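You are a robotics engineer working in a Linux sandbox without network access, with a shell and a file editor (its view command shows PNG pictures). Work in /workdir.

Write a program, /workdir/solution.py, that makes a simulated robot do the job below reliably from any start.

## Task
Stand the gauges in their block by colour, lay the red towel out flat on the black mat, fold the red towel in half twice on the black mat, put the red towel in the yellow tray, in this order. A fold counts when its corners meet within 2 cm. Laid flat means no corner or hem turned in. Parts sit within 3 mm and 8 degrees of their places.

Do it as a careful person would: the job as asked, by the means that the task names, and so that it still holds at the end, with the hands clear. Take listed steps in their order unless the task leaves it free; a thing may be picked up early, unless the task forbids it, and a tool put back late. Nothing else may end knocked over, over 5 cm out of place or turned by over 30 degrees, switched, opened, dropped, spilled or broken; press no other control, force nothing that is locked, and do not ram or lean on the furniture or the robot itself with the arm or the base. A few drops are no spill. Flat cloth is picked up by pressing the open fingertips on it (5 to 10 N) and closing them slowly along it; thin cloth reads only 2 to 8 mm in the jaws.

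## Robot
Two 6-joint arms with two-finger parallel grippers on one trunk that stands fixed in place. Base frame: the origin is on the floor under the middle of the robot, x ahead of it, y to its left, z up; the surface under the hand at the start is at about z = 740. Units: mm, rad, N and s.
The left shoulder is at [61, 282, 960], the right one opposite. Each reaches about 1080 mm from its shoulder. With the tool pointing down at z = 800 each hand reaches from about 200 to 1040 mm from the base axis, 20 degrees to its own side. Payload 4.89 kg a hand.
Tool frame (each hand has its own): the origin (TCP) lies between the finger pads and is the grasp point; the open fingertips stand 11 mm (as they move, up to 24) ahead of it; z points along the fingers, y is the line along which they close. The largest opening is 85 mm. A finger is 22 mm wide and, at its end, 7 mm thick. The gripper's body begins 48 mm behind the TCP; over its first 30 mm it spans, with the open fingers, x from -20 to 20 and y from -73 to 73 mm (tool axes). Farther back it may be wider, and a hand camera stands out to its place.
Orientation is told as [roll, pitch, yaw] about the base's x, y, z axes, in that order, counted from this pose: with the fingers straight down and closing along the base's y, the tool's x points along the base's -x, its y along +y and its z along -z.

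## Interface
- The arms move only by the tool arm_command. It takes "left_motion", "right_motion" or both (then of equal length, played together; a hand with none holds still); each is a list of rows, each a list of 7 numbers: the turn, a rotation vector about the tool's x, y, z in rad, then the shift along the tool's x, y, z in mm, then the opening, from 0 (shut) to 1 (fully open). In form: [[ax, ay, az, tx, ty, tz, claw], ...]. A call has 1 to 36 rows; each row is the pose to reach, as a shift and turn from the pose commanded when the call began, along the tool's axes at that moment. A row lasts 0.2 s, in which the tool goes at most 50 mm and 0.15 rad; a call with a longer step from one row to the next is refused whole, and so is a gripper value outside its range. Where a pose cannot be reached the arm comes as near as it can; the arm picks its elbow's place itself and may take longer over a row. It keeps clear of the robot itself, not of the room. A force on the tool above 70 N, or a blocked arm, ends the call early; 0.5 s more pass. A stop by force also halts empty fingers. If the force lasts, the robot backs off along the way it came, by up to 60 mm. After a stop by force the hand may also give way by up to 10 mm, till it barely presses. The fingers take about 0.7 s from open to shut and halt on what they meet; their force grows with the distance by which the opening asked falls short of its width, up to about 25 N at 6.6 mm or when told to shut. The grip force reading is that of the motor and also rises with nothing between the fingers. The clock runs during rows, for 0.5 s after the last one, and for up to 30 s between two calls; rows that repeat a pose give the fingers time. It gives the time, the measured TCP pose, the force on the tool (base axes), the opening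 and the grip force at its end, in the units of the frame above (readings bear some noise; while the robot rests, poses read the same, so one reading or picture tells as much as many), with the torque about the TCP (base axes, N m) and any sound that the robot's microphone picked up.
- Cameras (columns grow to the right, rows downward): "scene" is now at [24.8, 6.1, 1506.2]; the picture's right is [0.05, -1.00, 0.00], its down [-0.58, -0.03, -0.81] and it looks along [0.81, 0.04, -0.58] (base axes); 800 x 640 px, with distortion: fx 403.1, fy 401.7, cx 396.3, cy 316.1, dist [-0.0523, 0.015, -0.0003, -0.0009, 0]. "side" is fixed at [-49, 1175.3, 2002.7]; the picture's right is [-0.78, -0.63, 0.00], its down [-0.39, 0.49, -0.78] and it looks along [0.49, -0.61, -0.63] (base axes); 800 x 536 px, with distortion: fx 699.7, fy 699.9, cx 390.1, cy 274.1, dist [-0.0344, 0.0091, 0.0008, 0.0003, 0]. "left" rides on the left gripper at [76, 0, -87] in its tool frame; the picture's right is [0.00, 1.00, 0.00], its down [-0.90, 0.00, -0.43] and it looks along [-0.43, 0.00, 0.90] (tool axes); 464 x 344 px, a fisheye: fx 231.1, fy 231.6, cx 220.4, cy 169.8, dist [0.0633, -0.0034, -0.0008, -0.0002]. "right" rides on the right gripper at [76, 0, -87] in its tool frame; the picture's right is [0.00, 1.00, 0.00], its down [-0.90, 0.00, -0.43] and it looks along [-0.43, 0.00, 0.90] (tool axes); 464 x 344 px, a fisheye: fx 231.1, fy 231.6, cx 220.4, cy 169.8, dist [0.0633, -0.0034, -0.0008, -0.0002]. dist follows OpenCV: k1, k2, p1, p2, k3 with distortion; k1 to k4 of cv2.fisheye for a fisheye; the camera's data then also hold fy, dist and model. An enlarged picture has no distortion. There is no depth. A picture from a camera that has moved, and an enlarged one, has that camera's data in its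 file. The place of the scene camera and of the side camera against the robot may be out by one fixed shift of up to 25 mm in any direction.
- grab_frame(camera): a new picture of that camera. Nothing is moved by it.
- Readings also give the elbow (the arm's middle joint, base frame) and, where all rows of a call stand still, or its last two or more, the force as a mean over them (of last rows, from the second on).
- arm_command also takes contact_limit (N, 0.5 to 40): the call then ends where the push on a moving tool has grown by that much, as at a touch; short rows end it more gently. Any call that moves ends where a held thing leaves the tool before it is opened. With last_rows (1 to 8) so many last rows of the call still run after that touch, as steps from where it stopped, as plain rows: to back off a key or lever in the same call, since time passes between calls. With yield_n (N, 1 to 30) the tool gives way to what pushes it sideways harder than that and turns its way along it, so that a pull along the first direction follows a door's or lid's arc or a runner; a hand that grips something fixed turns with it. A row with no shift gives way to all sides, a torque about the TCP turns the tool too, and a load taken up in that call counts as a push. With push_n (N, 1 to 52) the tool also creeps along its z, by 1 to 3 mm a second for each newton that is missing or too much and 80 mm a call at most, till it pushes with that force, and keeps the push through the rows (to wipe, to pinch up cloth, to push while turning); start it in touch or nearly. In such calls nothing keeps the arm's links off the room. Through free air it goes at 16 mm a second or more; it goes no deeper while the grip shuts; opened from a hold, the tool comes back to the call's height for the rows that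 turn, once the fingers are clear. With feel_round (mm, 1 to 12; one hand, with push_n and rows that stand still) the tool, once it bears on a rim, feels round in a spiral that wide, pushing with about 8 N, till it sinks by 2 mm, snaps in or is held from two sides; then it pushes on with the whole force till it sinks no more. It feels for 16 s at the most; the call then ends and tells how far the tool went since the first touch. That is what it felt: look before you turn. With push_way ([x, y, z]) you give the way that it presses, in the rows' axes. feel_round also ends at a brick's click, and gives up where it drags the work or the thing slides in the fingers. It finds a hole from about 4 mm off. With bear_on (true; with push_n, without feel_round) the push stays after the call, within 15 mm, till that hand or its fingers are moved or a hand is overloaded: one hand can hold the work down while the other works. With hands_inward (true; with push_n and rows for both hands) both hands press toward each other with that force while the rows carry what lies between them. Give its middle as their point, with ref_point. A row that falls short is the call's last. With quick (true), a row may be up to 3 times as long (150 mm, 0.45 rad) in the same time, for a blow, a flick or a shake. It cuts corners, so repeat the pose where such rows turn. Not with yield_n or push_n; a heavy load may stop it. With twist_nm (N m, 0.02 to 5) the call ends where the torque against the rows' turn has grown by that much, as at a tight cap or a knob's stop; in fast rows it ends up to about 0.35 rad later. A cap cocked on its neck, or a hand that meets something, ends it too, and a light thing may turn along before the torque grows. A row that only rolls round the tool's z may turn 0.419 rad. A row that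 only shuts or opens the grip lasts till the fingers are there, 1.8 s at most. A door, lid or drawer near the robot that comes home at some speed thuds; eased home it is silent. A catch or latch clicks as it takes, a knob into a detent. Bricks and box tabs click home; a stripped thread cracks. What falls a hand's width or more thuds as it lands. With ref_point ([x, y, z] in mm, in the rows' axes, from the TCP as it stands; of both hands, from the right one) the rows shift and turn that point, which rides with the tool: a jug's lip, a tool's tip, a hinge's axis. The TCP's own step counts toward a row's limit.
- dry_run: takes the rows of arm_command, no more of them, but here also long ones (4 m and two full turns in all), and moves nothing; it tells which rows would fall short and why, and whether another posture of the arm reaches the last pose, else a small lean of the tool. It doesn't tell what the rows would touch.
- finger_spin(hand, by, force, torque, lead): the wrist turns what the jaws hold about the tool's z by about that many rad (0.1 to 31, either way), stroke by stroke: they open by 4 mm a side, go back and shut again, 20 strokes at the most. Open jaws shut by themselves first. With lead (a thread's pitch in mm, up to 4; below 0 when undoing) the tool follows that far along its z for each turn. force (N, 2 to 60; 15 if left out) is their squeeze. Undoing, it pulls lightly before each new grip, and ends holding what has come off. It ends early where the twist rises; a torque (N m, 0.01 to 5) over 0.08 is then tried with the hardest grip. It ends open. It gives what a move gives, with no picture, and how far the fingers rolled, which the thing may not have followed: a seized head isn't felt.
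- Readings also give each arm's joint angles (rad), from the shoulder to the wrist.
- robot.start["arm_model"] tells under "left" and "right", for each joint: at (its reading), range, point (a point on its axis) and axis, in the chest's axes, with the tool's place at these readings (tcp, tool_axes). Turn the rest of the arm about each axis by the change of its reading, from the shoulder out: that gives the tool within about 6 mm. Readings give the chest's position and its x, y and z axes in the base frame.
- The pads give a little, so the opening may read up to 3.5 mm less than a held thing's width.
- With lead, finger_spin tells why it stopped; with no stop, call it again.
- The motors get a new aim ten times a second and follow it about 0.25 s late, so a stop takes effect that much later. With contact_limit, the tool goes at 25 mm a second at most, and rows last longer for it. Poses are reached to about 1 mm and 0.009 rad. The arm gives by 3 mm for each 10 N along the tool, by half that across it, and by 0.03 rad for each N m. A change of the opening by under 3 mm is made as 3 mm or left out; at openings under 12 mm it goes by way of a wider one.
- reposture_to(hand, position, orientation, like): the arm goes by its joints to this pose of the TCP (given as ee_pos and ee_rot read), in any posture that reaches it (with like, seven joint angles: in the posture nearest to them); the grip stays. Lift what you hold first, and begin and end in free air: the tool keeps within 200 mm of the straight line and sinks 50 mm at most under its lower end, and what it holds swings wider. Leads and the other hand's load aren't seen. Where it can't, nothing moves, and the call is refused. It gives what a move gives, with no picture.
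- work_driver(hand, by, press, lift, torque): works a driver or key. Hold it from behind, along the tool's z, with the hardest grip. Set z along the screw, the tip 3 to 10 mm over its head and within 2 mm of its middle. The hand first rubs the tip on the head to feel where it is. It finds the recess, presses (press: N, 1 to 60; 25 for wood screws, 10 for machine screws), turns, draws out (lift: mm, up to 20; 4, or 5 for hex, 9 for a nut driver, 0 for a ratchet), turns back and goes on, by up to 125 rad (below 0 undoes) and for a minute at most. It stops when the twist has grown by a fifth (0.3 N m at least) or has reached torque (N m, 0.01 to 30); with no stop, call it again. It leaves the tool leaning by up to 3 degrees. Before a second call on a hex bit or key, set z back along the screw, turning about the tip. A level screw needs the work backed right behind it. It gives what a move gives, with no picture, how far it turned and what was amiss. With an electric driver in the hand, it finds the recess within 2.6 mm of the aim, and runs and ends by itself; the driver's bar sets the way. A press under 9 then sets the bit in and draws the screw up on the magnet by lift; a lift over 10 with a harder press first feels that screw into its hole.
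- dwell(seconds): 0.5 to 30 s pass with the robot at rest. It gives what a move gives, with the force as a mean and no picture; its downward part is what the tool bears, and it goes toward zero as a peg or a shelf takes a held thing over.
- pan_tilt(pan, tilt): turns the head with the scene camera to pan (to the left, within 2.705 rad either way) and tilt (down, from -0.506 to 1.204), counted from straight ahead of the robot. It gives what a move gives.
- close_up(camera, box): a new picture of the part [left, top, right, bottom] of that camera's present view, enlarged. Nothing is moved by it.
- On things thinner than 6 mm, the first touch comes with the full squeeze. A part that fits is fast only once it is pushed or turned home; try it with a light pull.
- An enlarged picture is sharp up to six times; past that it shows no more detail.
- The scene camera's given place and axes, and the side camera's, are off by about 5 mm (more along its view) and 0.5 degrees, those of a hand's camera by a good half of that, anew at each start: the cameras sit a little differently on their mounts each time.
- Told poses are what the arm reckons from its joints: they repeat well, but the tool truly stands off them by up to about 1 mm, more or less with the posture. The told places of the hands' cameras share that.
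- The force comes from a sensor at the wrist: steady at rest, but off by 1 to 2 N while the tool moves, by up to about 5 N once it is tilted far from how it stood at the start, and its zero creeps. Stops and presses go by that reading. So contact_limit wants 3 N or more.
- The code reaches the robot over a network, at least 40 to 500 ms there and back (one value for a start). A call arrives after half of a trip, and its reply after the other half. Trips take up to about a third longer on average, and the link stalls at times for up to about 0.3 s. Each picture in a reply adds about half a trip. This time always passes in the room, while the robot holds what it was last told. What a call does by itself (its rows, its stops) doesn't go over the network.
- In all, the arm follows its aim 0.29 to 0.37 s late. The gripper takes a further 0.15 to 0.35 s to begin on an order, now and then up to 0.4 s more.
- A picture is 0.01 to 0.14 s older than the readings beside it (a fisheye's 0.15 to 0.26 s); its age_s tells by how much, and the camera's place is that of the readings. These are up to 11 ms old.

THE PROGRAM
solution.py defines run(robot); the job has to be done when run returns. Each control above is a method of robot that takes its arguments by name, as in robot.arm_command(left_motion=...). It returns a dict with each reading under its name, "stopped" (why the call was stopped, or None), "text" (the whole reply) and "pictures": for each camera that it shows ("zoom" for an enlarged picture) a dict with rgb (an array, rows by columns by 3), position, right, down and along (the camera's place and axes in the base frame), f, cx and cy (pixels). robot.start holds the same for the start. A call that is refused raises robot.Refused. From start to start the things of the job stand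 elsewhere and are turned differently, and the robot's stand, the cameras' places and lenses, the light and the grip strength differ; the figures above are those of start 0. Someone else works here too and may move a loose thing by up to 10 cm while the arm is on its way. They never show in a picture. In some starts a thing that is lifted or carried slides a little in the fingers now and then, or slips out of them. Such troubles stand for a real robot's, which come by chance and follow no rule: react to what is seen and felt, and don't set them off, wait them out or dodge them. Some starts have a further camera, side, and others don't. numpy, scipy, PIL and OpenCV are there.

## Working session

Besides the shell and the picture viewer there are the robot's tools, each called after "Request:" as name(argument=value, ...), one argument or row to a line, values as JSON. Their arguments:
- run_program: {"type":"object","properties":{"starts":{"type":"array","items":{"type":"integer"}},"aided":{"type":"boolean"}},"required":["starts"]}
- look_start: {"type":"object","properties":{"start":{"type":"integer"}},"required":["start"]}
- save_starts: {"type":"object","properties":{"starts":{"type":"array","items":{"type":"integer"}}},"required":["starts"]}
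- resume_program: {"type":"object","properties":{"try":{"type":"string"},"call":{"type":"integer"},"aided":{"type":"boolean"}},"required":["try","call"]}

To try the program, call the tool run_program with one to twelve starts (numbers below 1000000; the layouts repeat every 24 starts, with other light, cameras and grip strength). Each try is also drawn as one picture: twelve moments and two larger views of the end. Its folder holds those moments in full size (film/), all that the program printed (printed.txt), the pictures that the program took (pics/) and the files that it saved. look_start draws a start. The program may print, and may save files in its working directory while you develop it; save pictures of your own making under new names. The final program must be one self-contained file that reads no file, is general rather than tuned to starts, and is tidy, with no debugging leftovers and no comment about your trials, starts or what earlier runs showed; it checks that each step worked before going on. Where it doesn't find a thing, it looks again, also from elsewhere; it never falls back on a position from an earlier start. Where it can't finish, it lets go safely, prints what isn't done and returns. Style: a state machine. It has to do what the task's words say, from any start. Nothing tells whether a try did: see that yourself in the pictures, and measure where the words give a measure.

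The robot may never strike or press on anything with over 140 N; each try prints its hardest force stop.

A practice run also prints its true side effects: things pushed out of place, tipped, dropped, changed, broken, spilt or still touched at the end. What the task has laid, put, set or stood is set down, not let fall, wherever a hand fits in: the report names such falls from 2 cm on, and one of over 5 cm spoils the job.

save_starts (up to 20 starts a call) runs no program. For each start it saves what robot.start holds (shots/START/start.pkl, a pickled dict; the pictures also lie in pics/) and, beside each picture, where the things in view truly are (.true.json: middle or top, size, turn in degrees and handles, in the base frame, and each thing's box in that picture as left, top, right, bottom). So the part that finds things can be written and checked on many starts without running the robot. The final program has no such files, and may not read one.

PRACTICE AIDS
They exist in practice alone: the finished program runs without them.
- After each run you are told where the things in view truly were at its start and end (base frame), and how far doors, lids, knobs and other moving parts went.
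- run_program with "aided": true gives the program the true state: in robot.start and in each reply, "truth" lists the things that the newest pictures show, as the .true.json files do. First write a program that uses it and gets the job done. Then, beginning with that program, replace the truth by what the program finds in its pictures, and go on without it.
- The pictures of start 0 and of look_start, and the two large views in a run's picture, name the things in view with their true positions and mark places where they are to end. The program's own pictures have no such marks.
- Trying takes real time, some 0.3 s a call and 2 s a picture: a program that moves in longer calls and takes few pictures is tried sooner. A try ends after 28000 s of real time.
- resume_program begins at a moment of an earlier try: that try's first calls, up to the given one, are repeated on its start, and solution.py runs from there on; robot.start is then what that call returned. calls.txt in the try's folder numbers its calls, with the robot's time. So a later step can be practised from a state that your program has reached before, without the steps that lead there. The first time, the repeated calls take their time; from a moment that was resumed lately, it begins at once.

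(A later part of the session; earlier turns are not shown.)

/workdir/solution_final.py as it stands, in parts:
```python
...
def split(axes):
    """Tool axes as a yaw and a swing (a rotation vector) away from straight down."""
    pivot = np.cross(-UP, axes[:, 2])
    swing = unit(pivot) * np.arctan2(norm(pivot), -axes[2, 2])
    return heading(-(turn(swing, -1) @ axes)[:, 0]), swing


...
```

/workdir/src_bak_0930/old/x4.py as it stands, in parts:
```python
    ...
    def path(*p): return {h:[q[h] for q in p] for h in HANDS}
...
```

View /tmp/t.png

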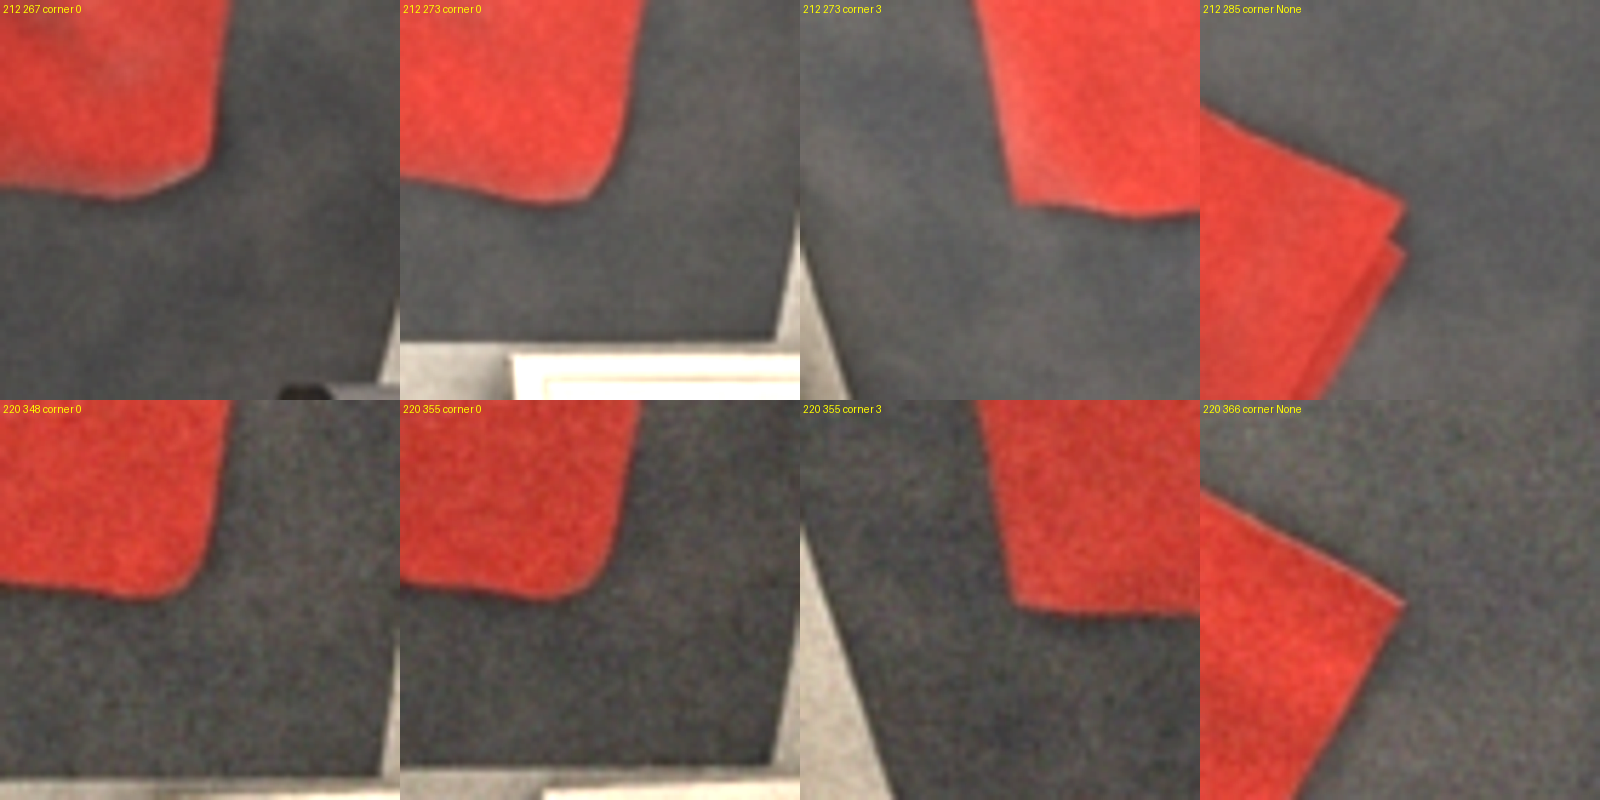

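```bash
cd /workdir; cat > /tmp/m3.py <<'E'
import sys,glob,os
from PIL import Image, ImageDraw
items=[]
for a in sys.argv[2:]:
    s,lo,hi=map(int,a.split(':'))
    fs=[f for f in sorted(glob.glob(f'runs/051_start{s}/pics/*.png')) if lo<=int(os.path.basename(f)[:3])<=hi]
    items+=[(s,f) for f in fs]
n=10;W=190
im=Image.new('RGB',(W*n,W*((len(items)+n-1)//n)))
d=ImageDraw.Draw(im)
for i,(s,f) in enumerate(items):
    p=Image.open(f).convert('RGB'); p.thumbnail((W,W))
    im.paste(p,((i%n)*W,(i//n)*W)); d.text(((i%n)*W+2,(i//n)*W+2),f'{s} {os.path.basename(f)[:3]}',fill=(255,255,0))
im.save(sys.argv[1]); print(im.size)
E
python3 /tmp/m3.py /tmp/e1.png 215:160:410 220:195:345; python3 /tmp/m3.py /tmp/e2.png 221:205:395 213:280:380 223:305:445;  python3 /tmp/m3.py /tmp/e3.png 223:38:305 213:40:285
```

```text
(1900, 1140)
(1900, 1330)
(1900, 1900)
```

View /tmp/e1.png

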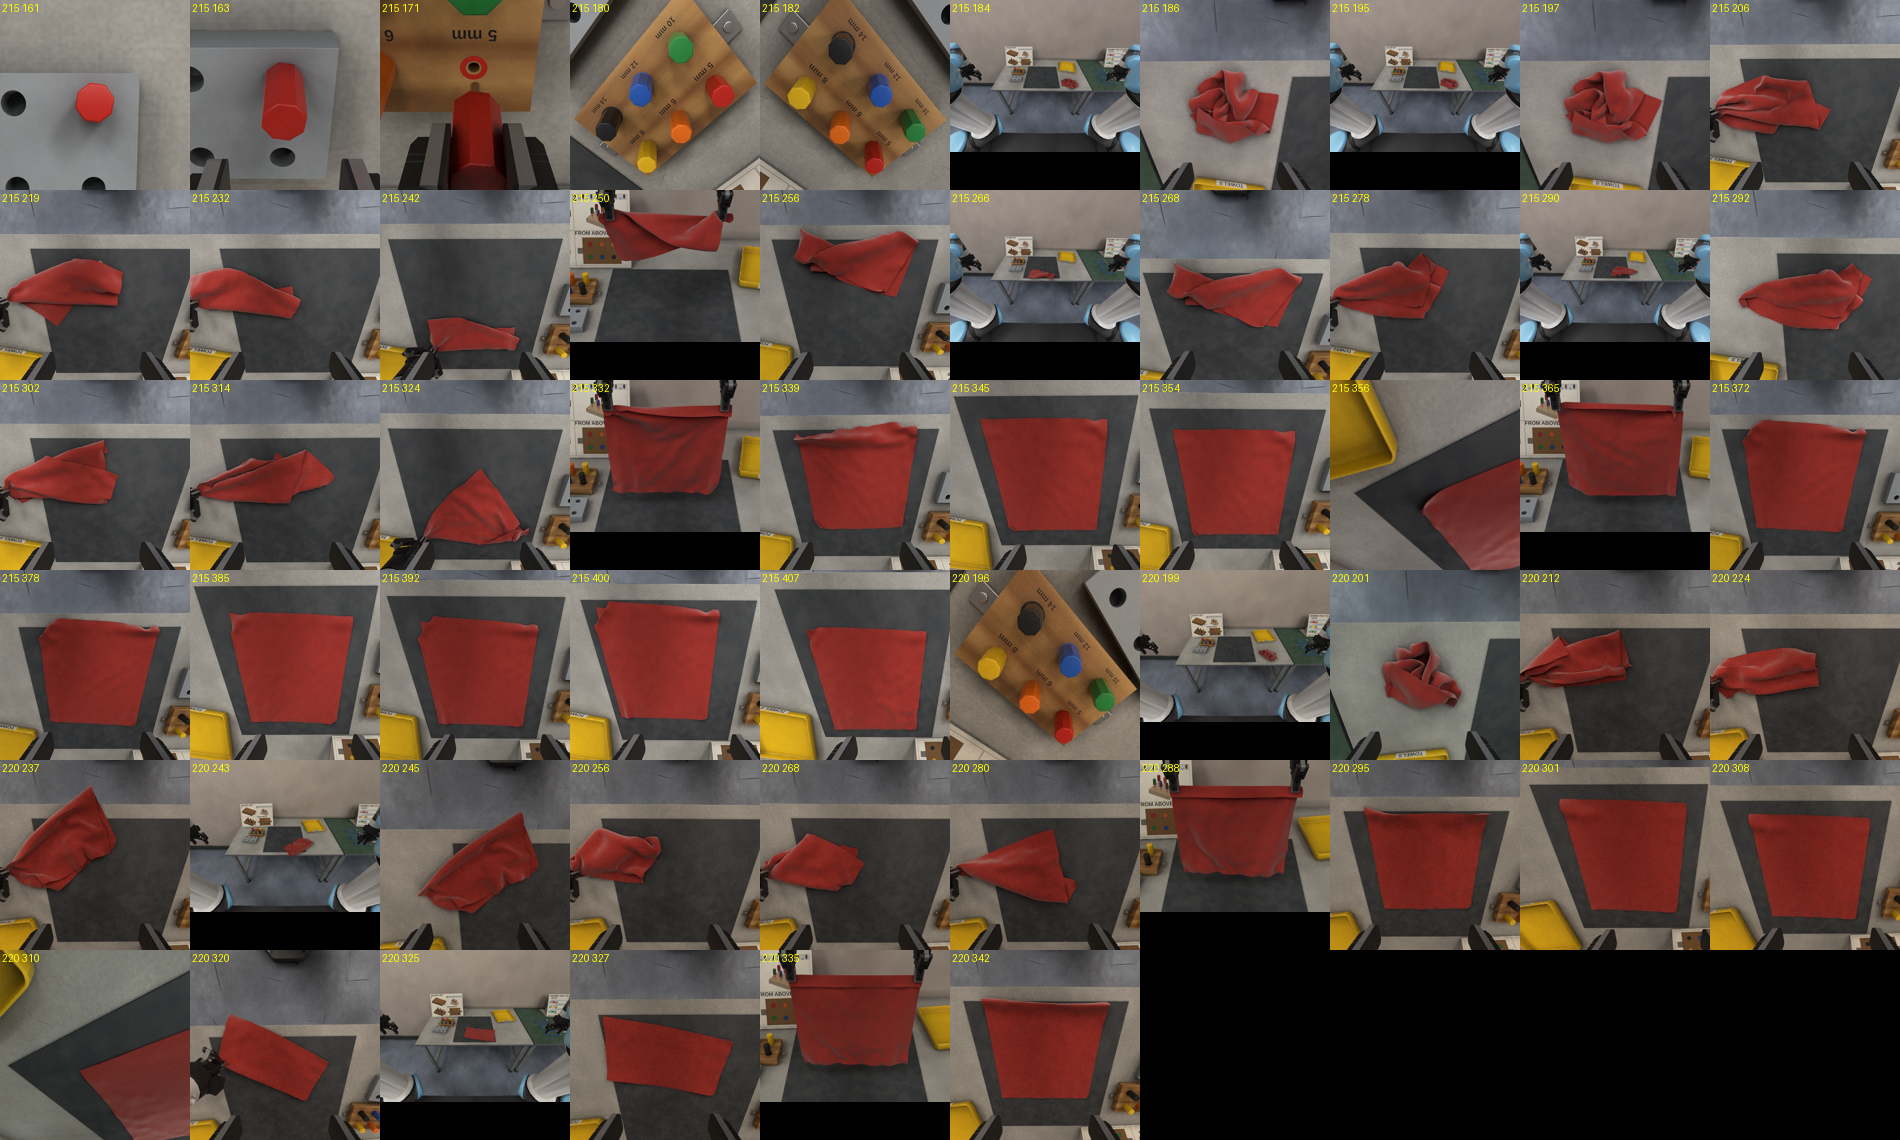

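View /tmp/e2.png

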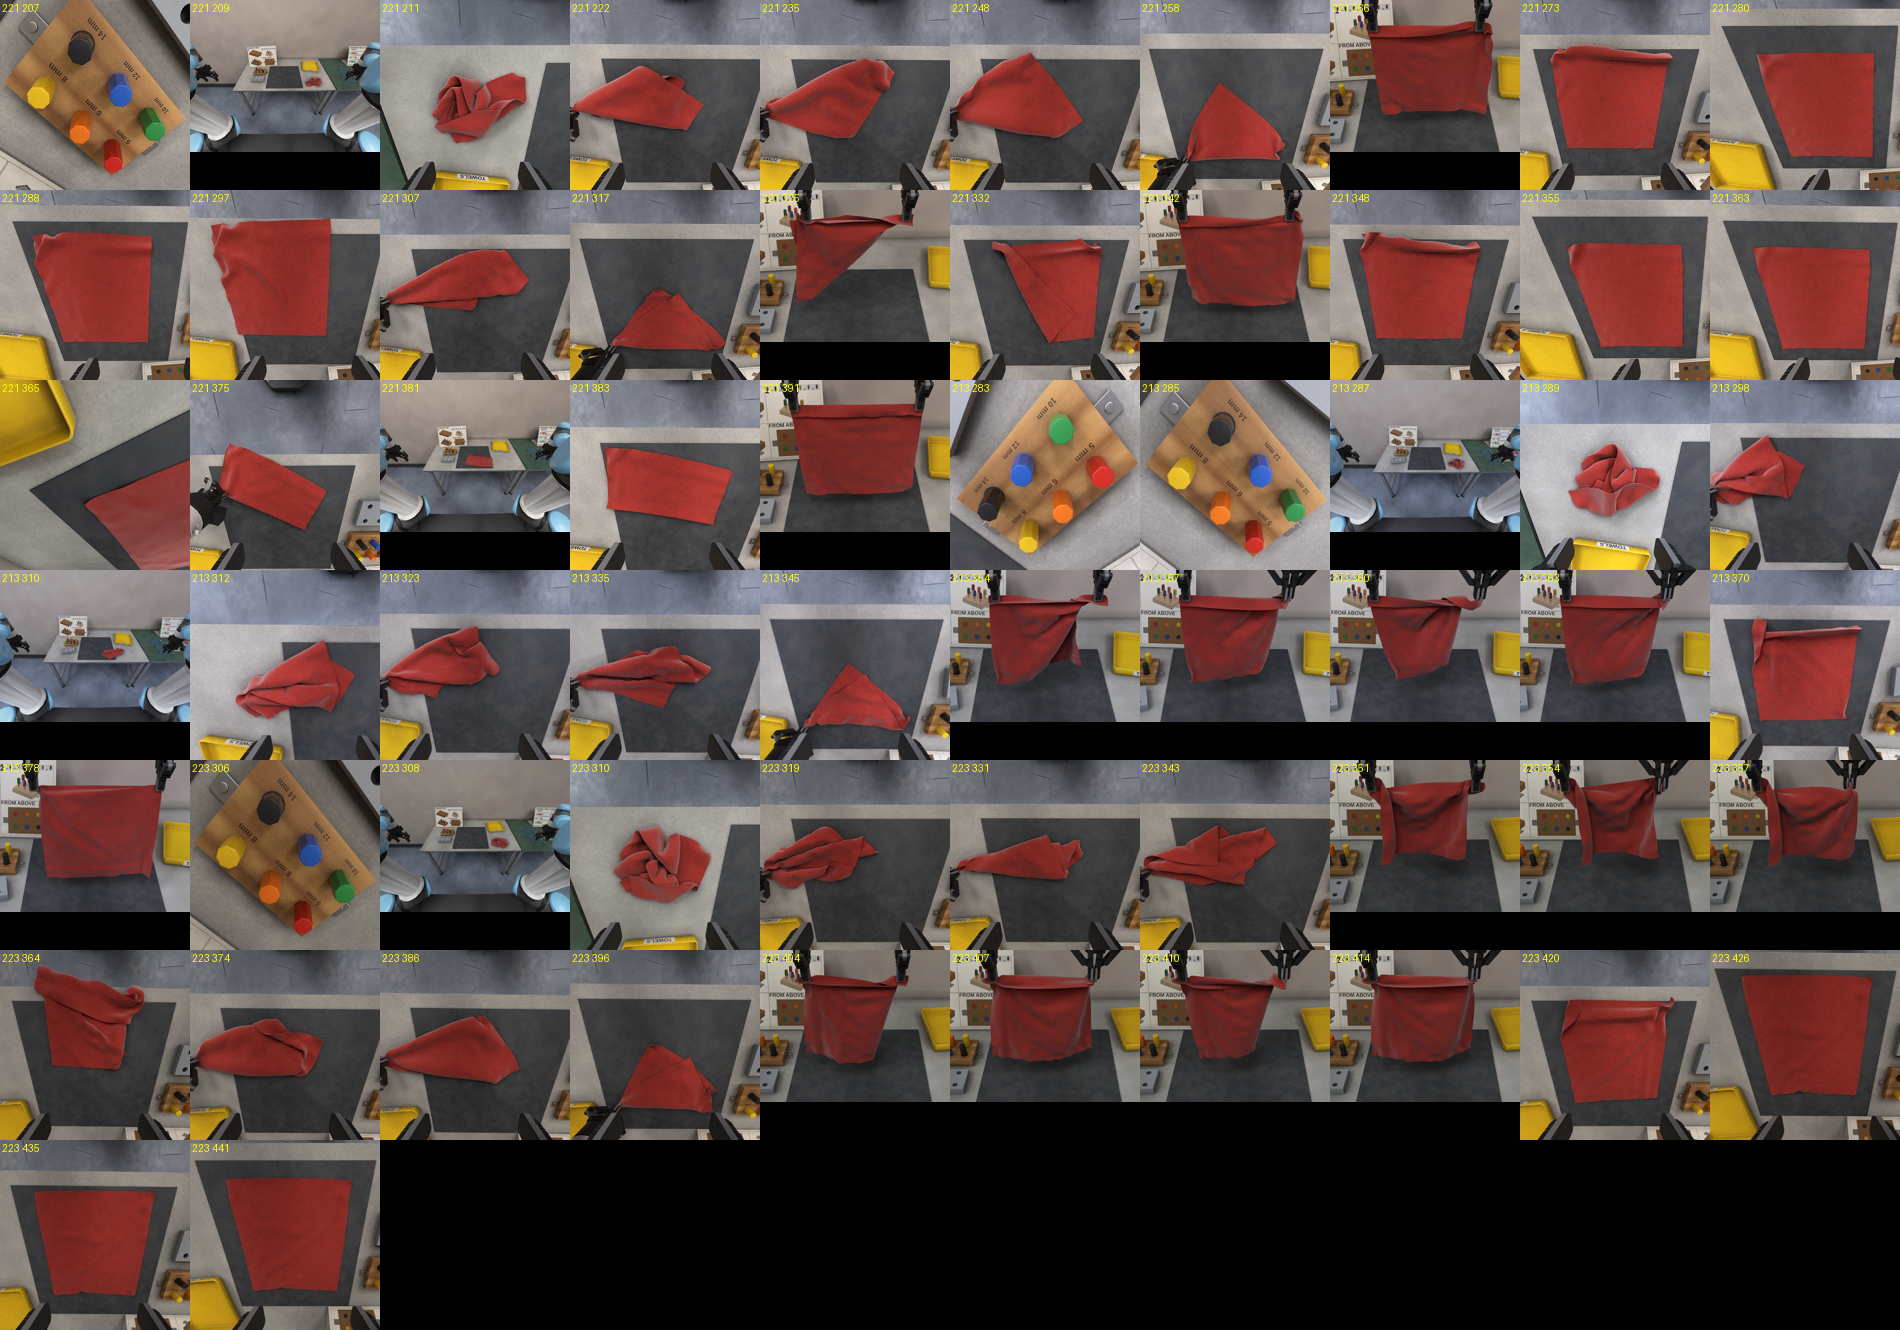

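View /tmp/e3.png

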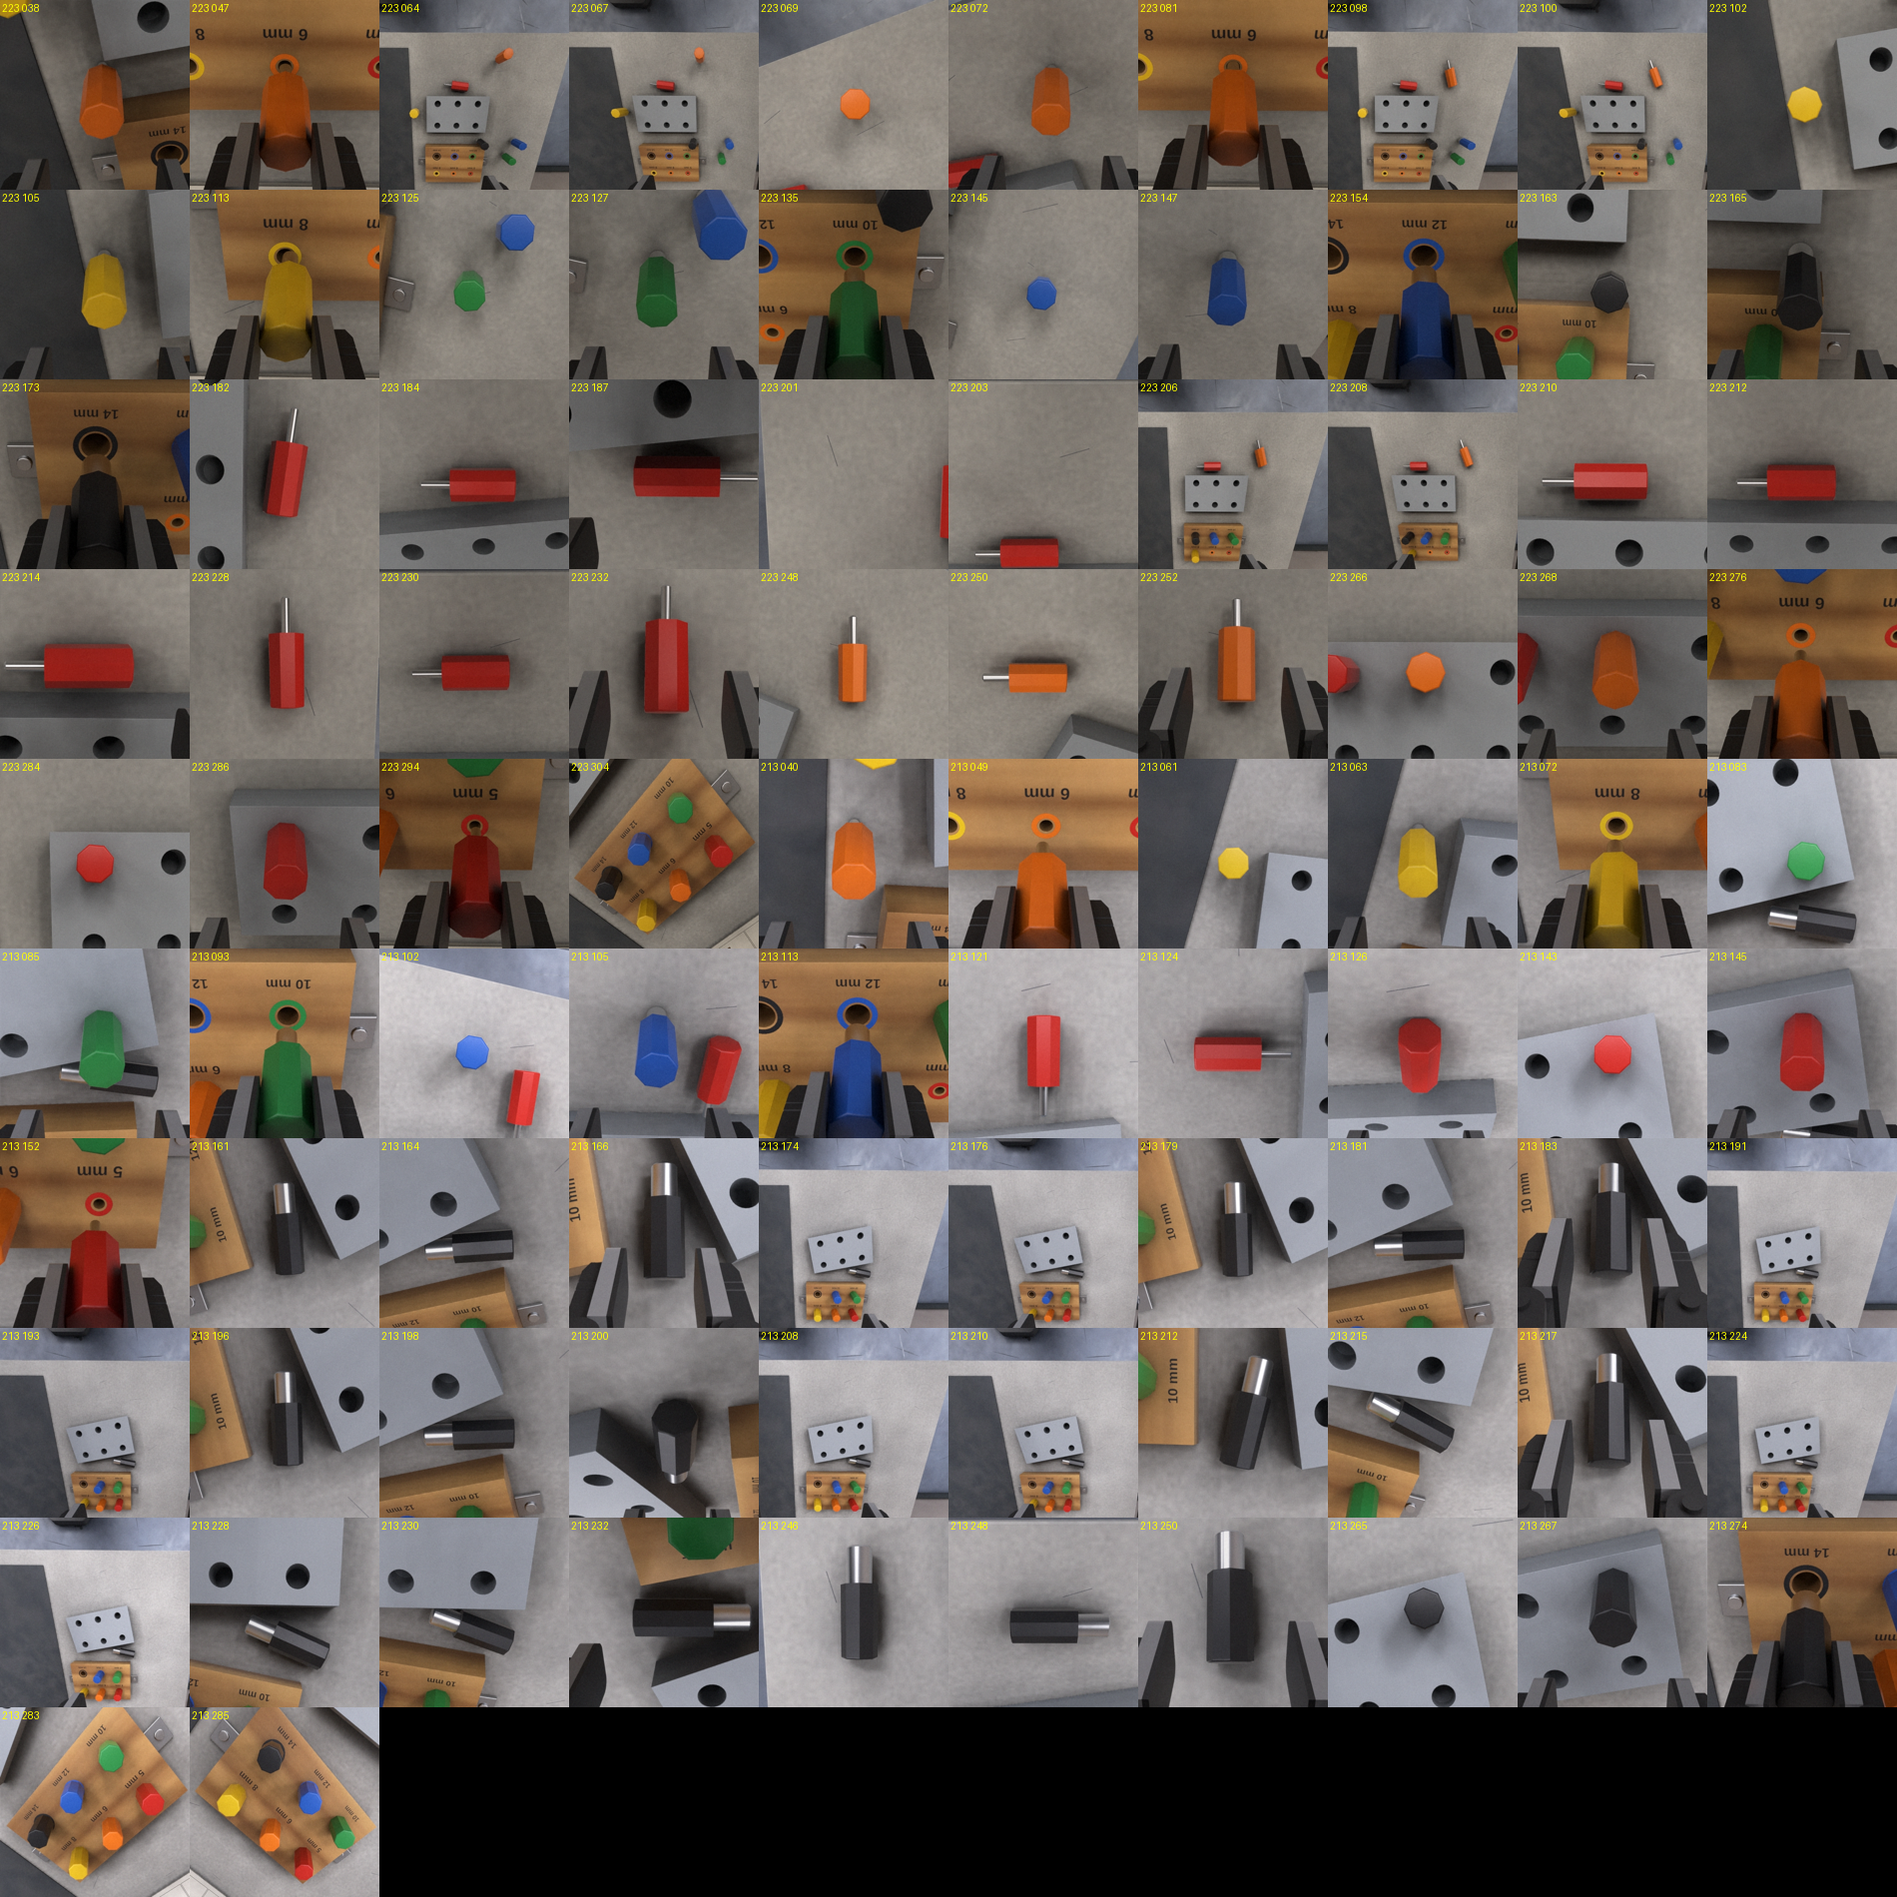

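```bash
cd /workdir; md5sum solution.py runs/051_start223/solution.py; python3 dev/lint.py solution.py; grep -n "open(\|truth\|PEEKS\|imwrite" solution.py
```

```text
16098793fd7584e6f29ce38cded4c2ac  solution.py
16098793fd7584e6f29ce38cded4c2ac  runs/051_start223/solution.py
1765:    def is_open(self, quad):
1772:        return [k for k in range(4) if self.is_open(quad) and 30 > gaps[k] > (6.0, 7.5, 99.0)[self.touched[k]]
```

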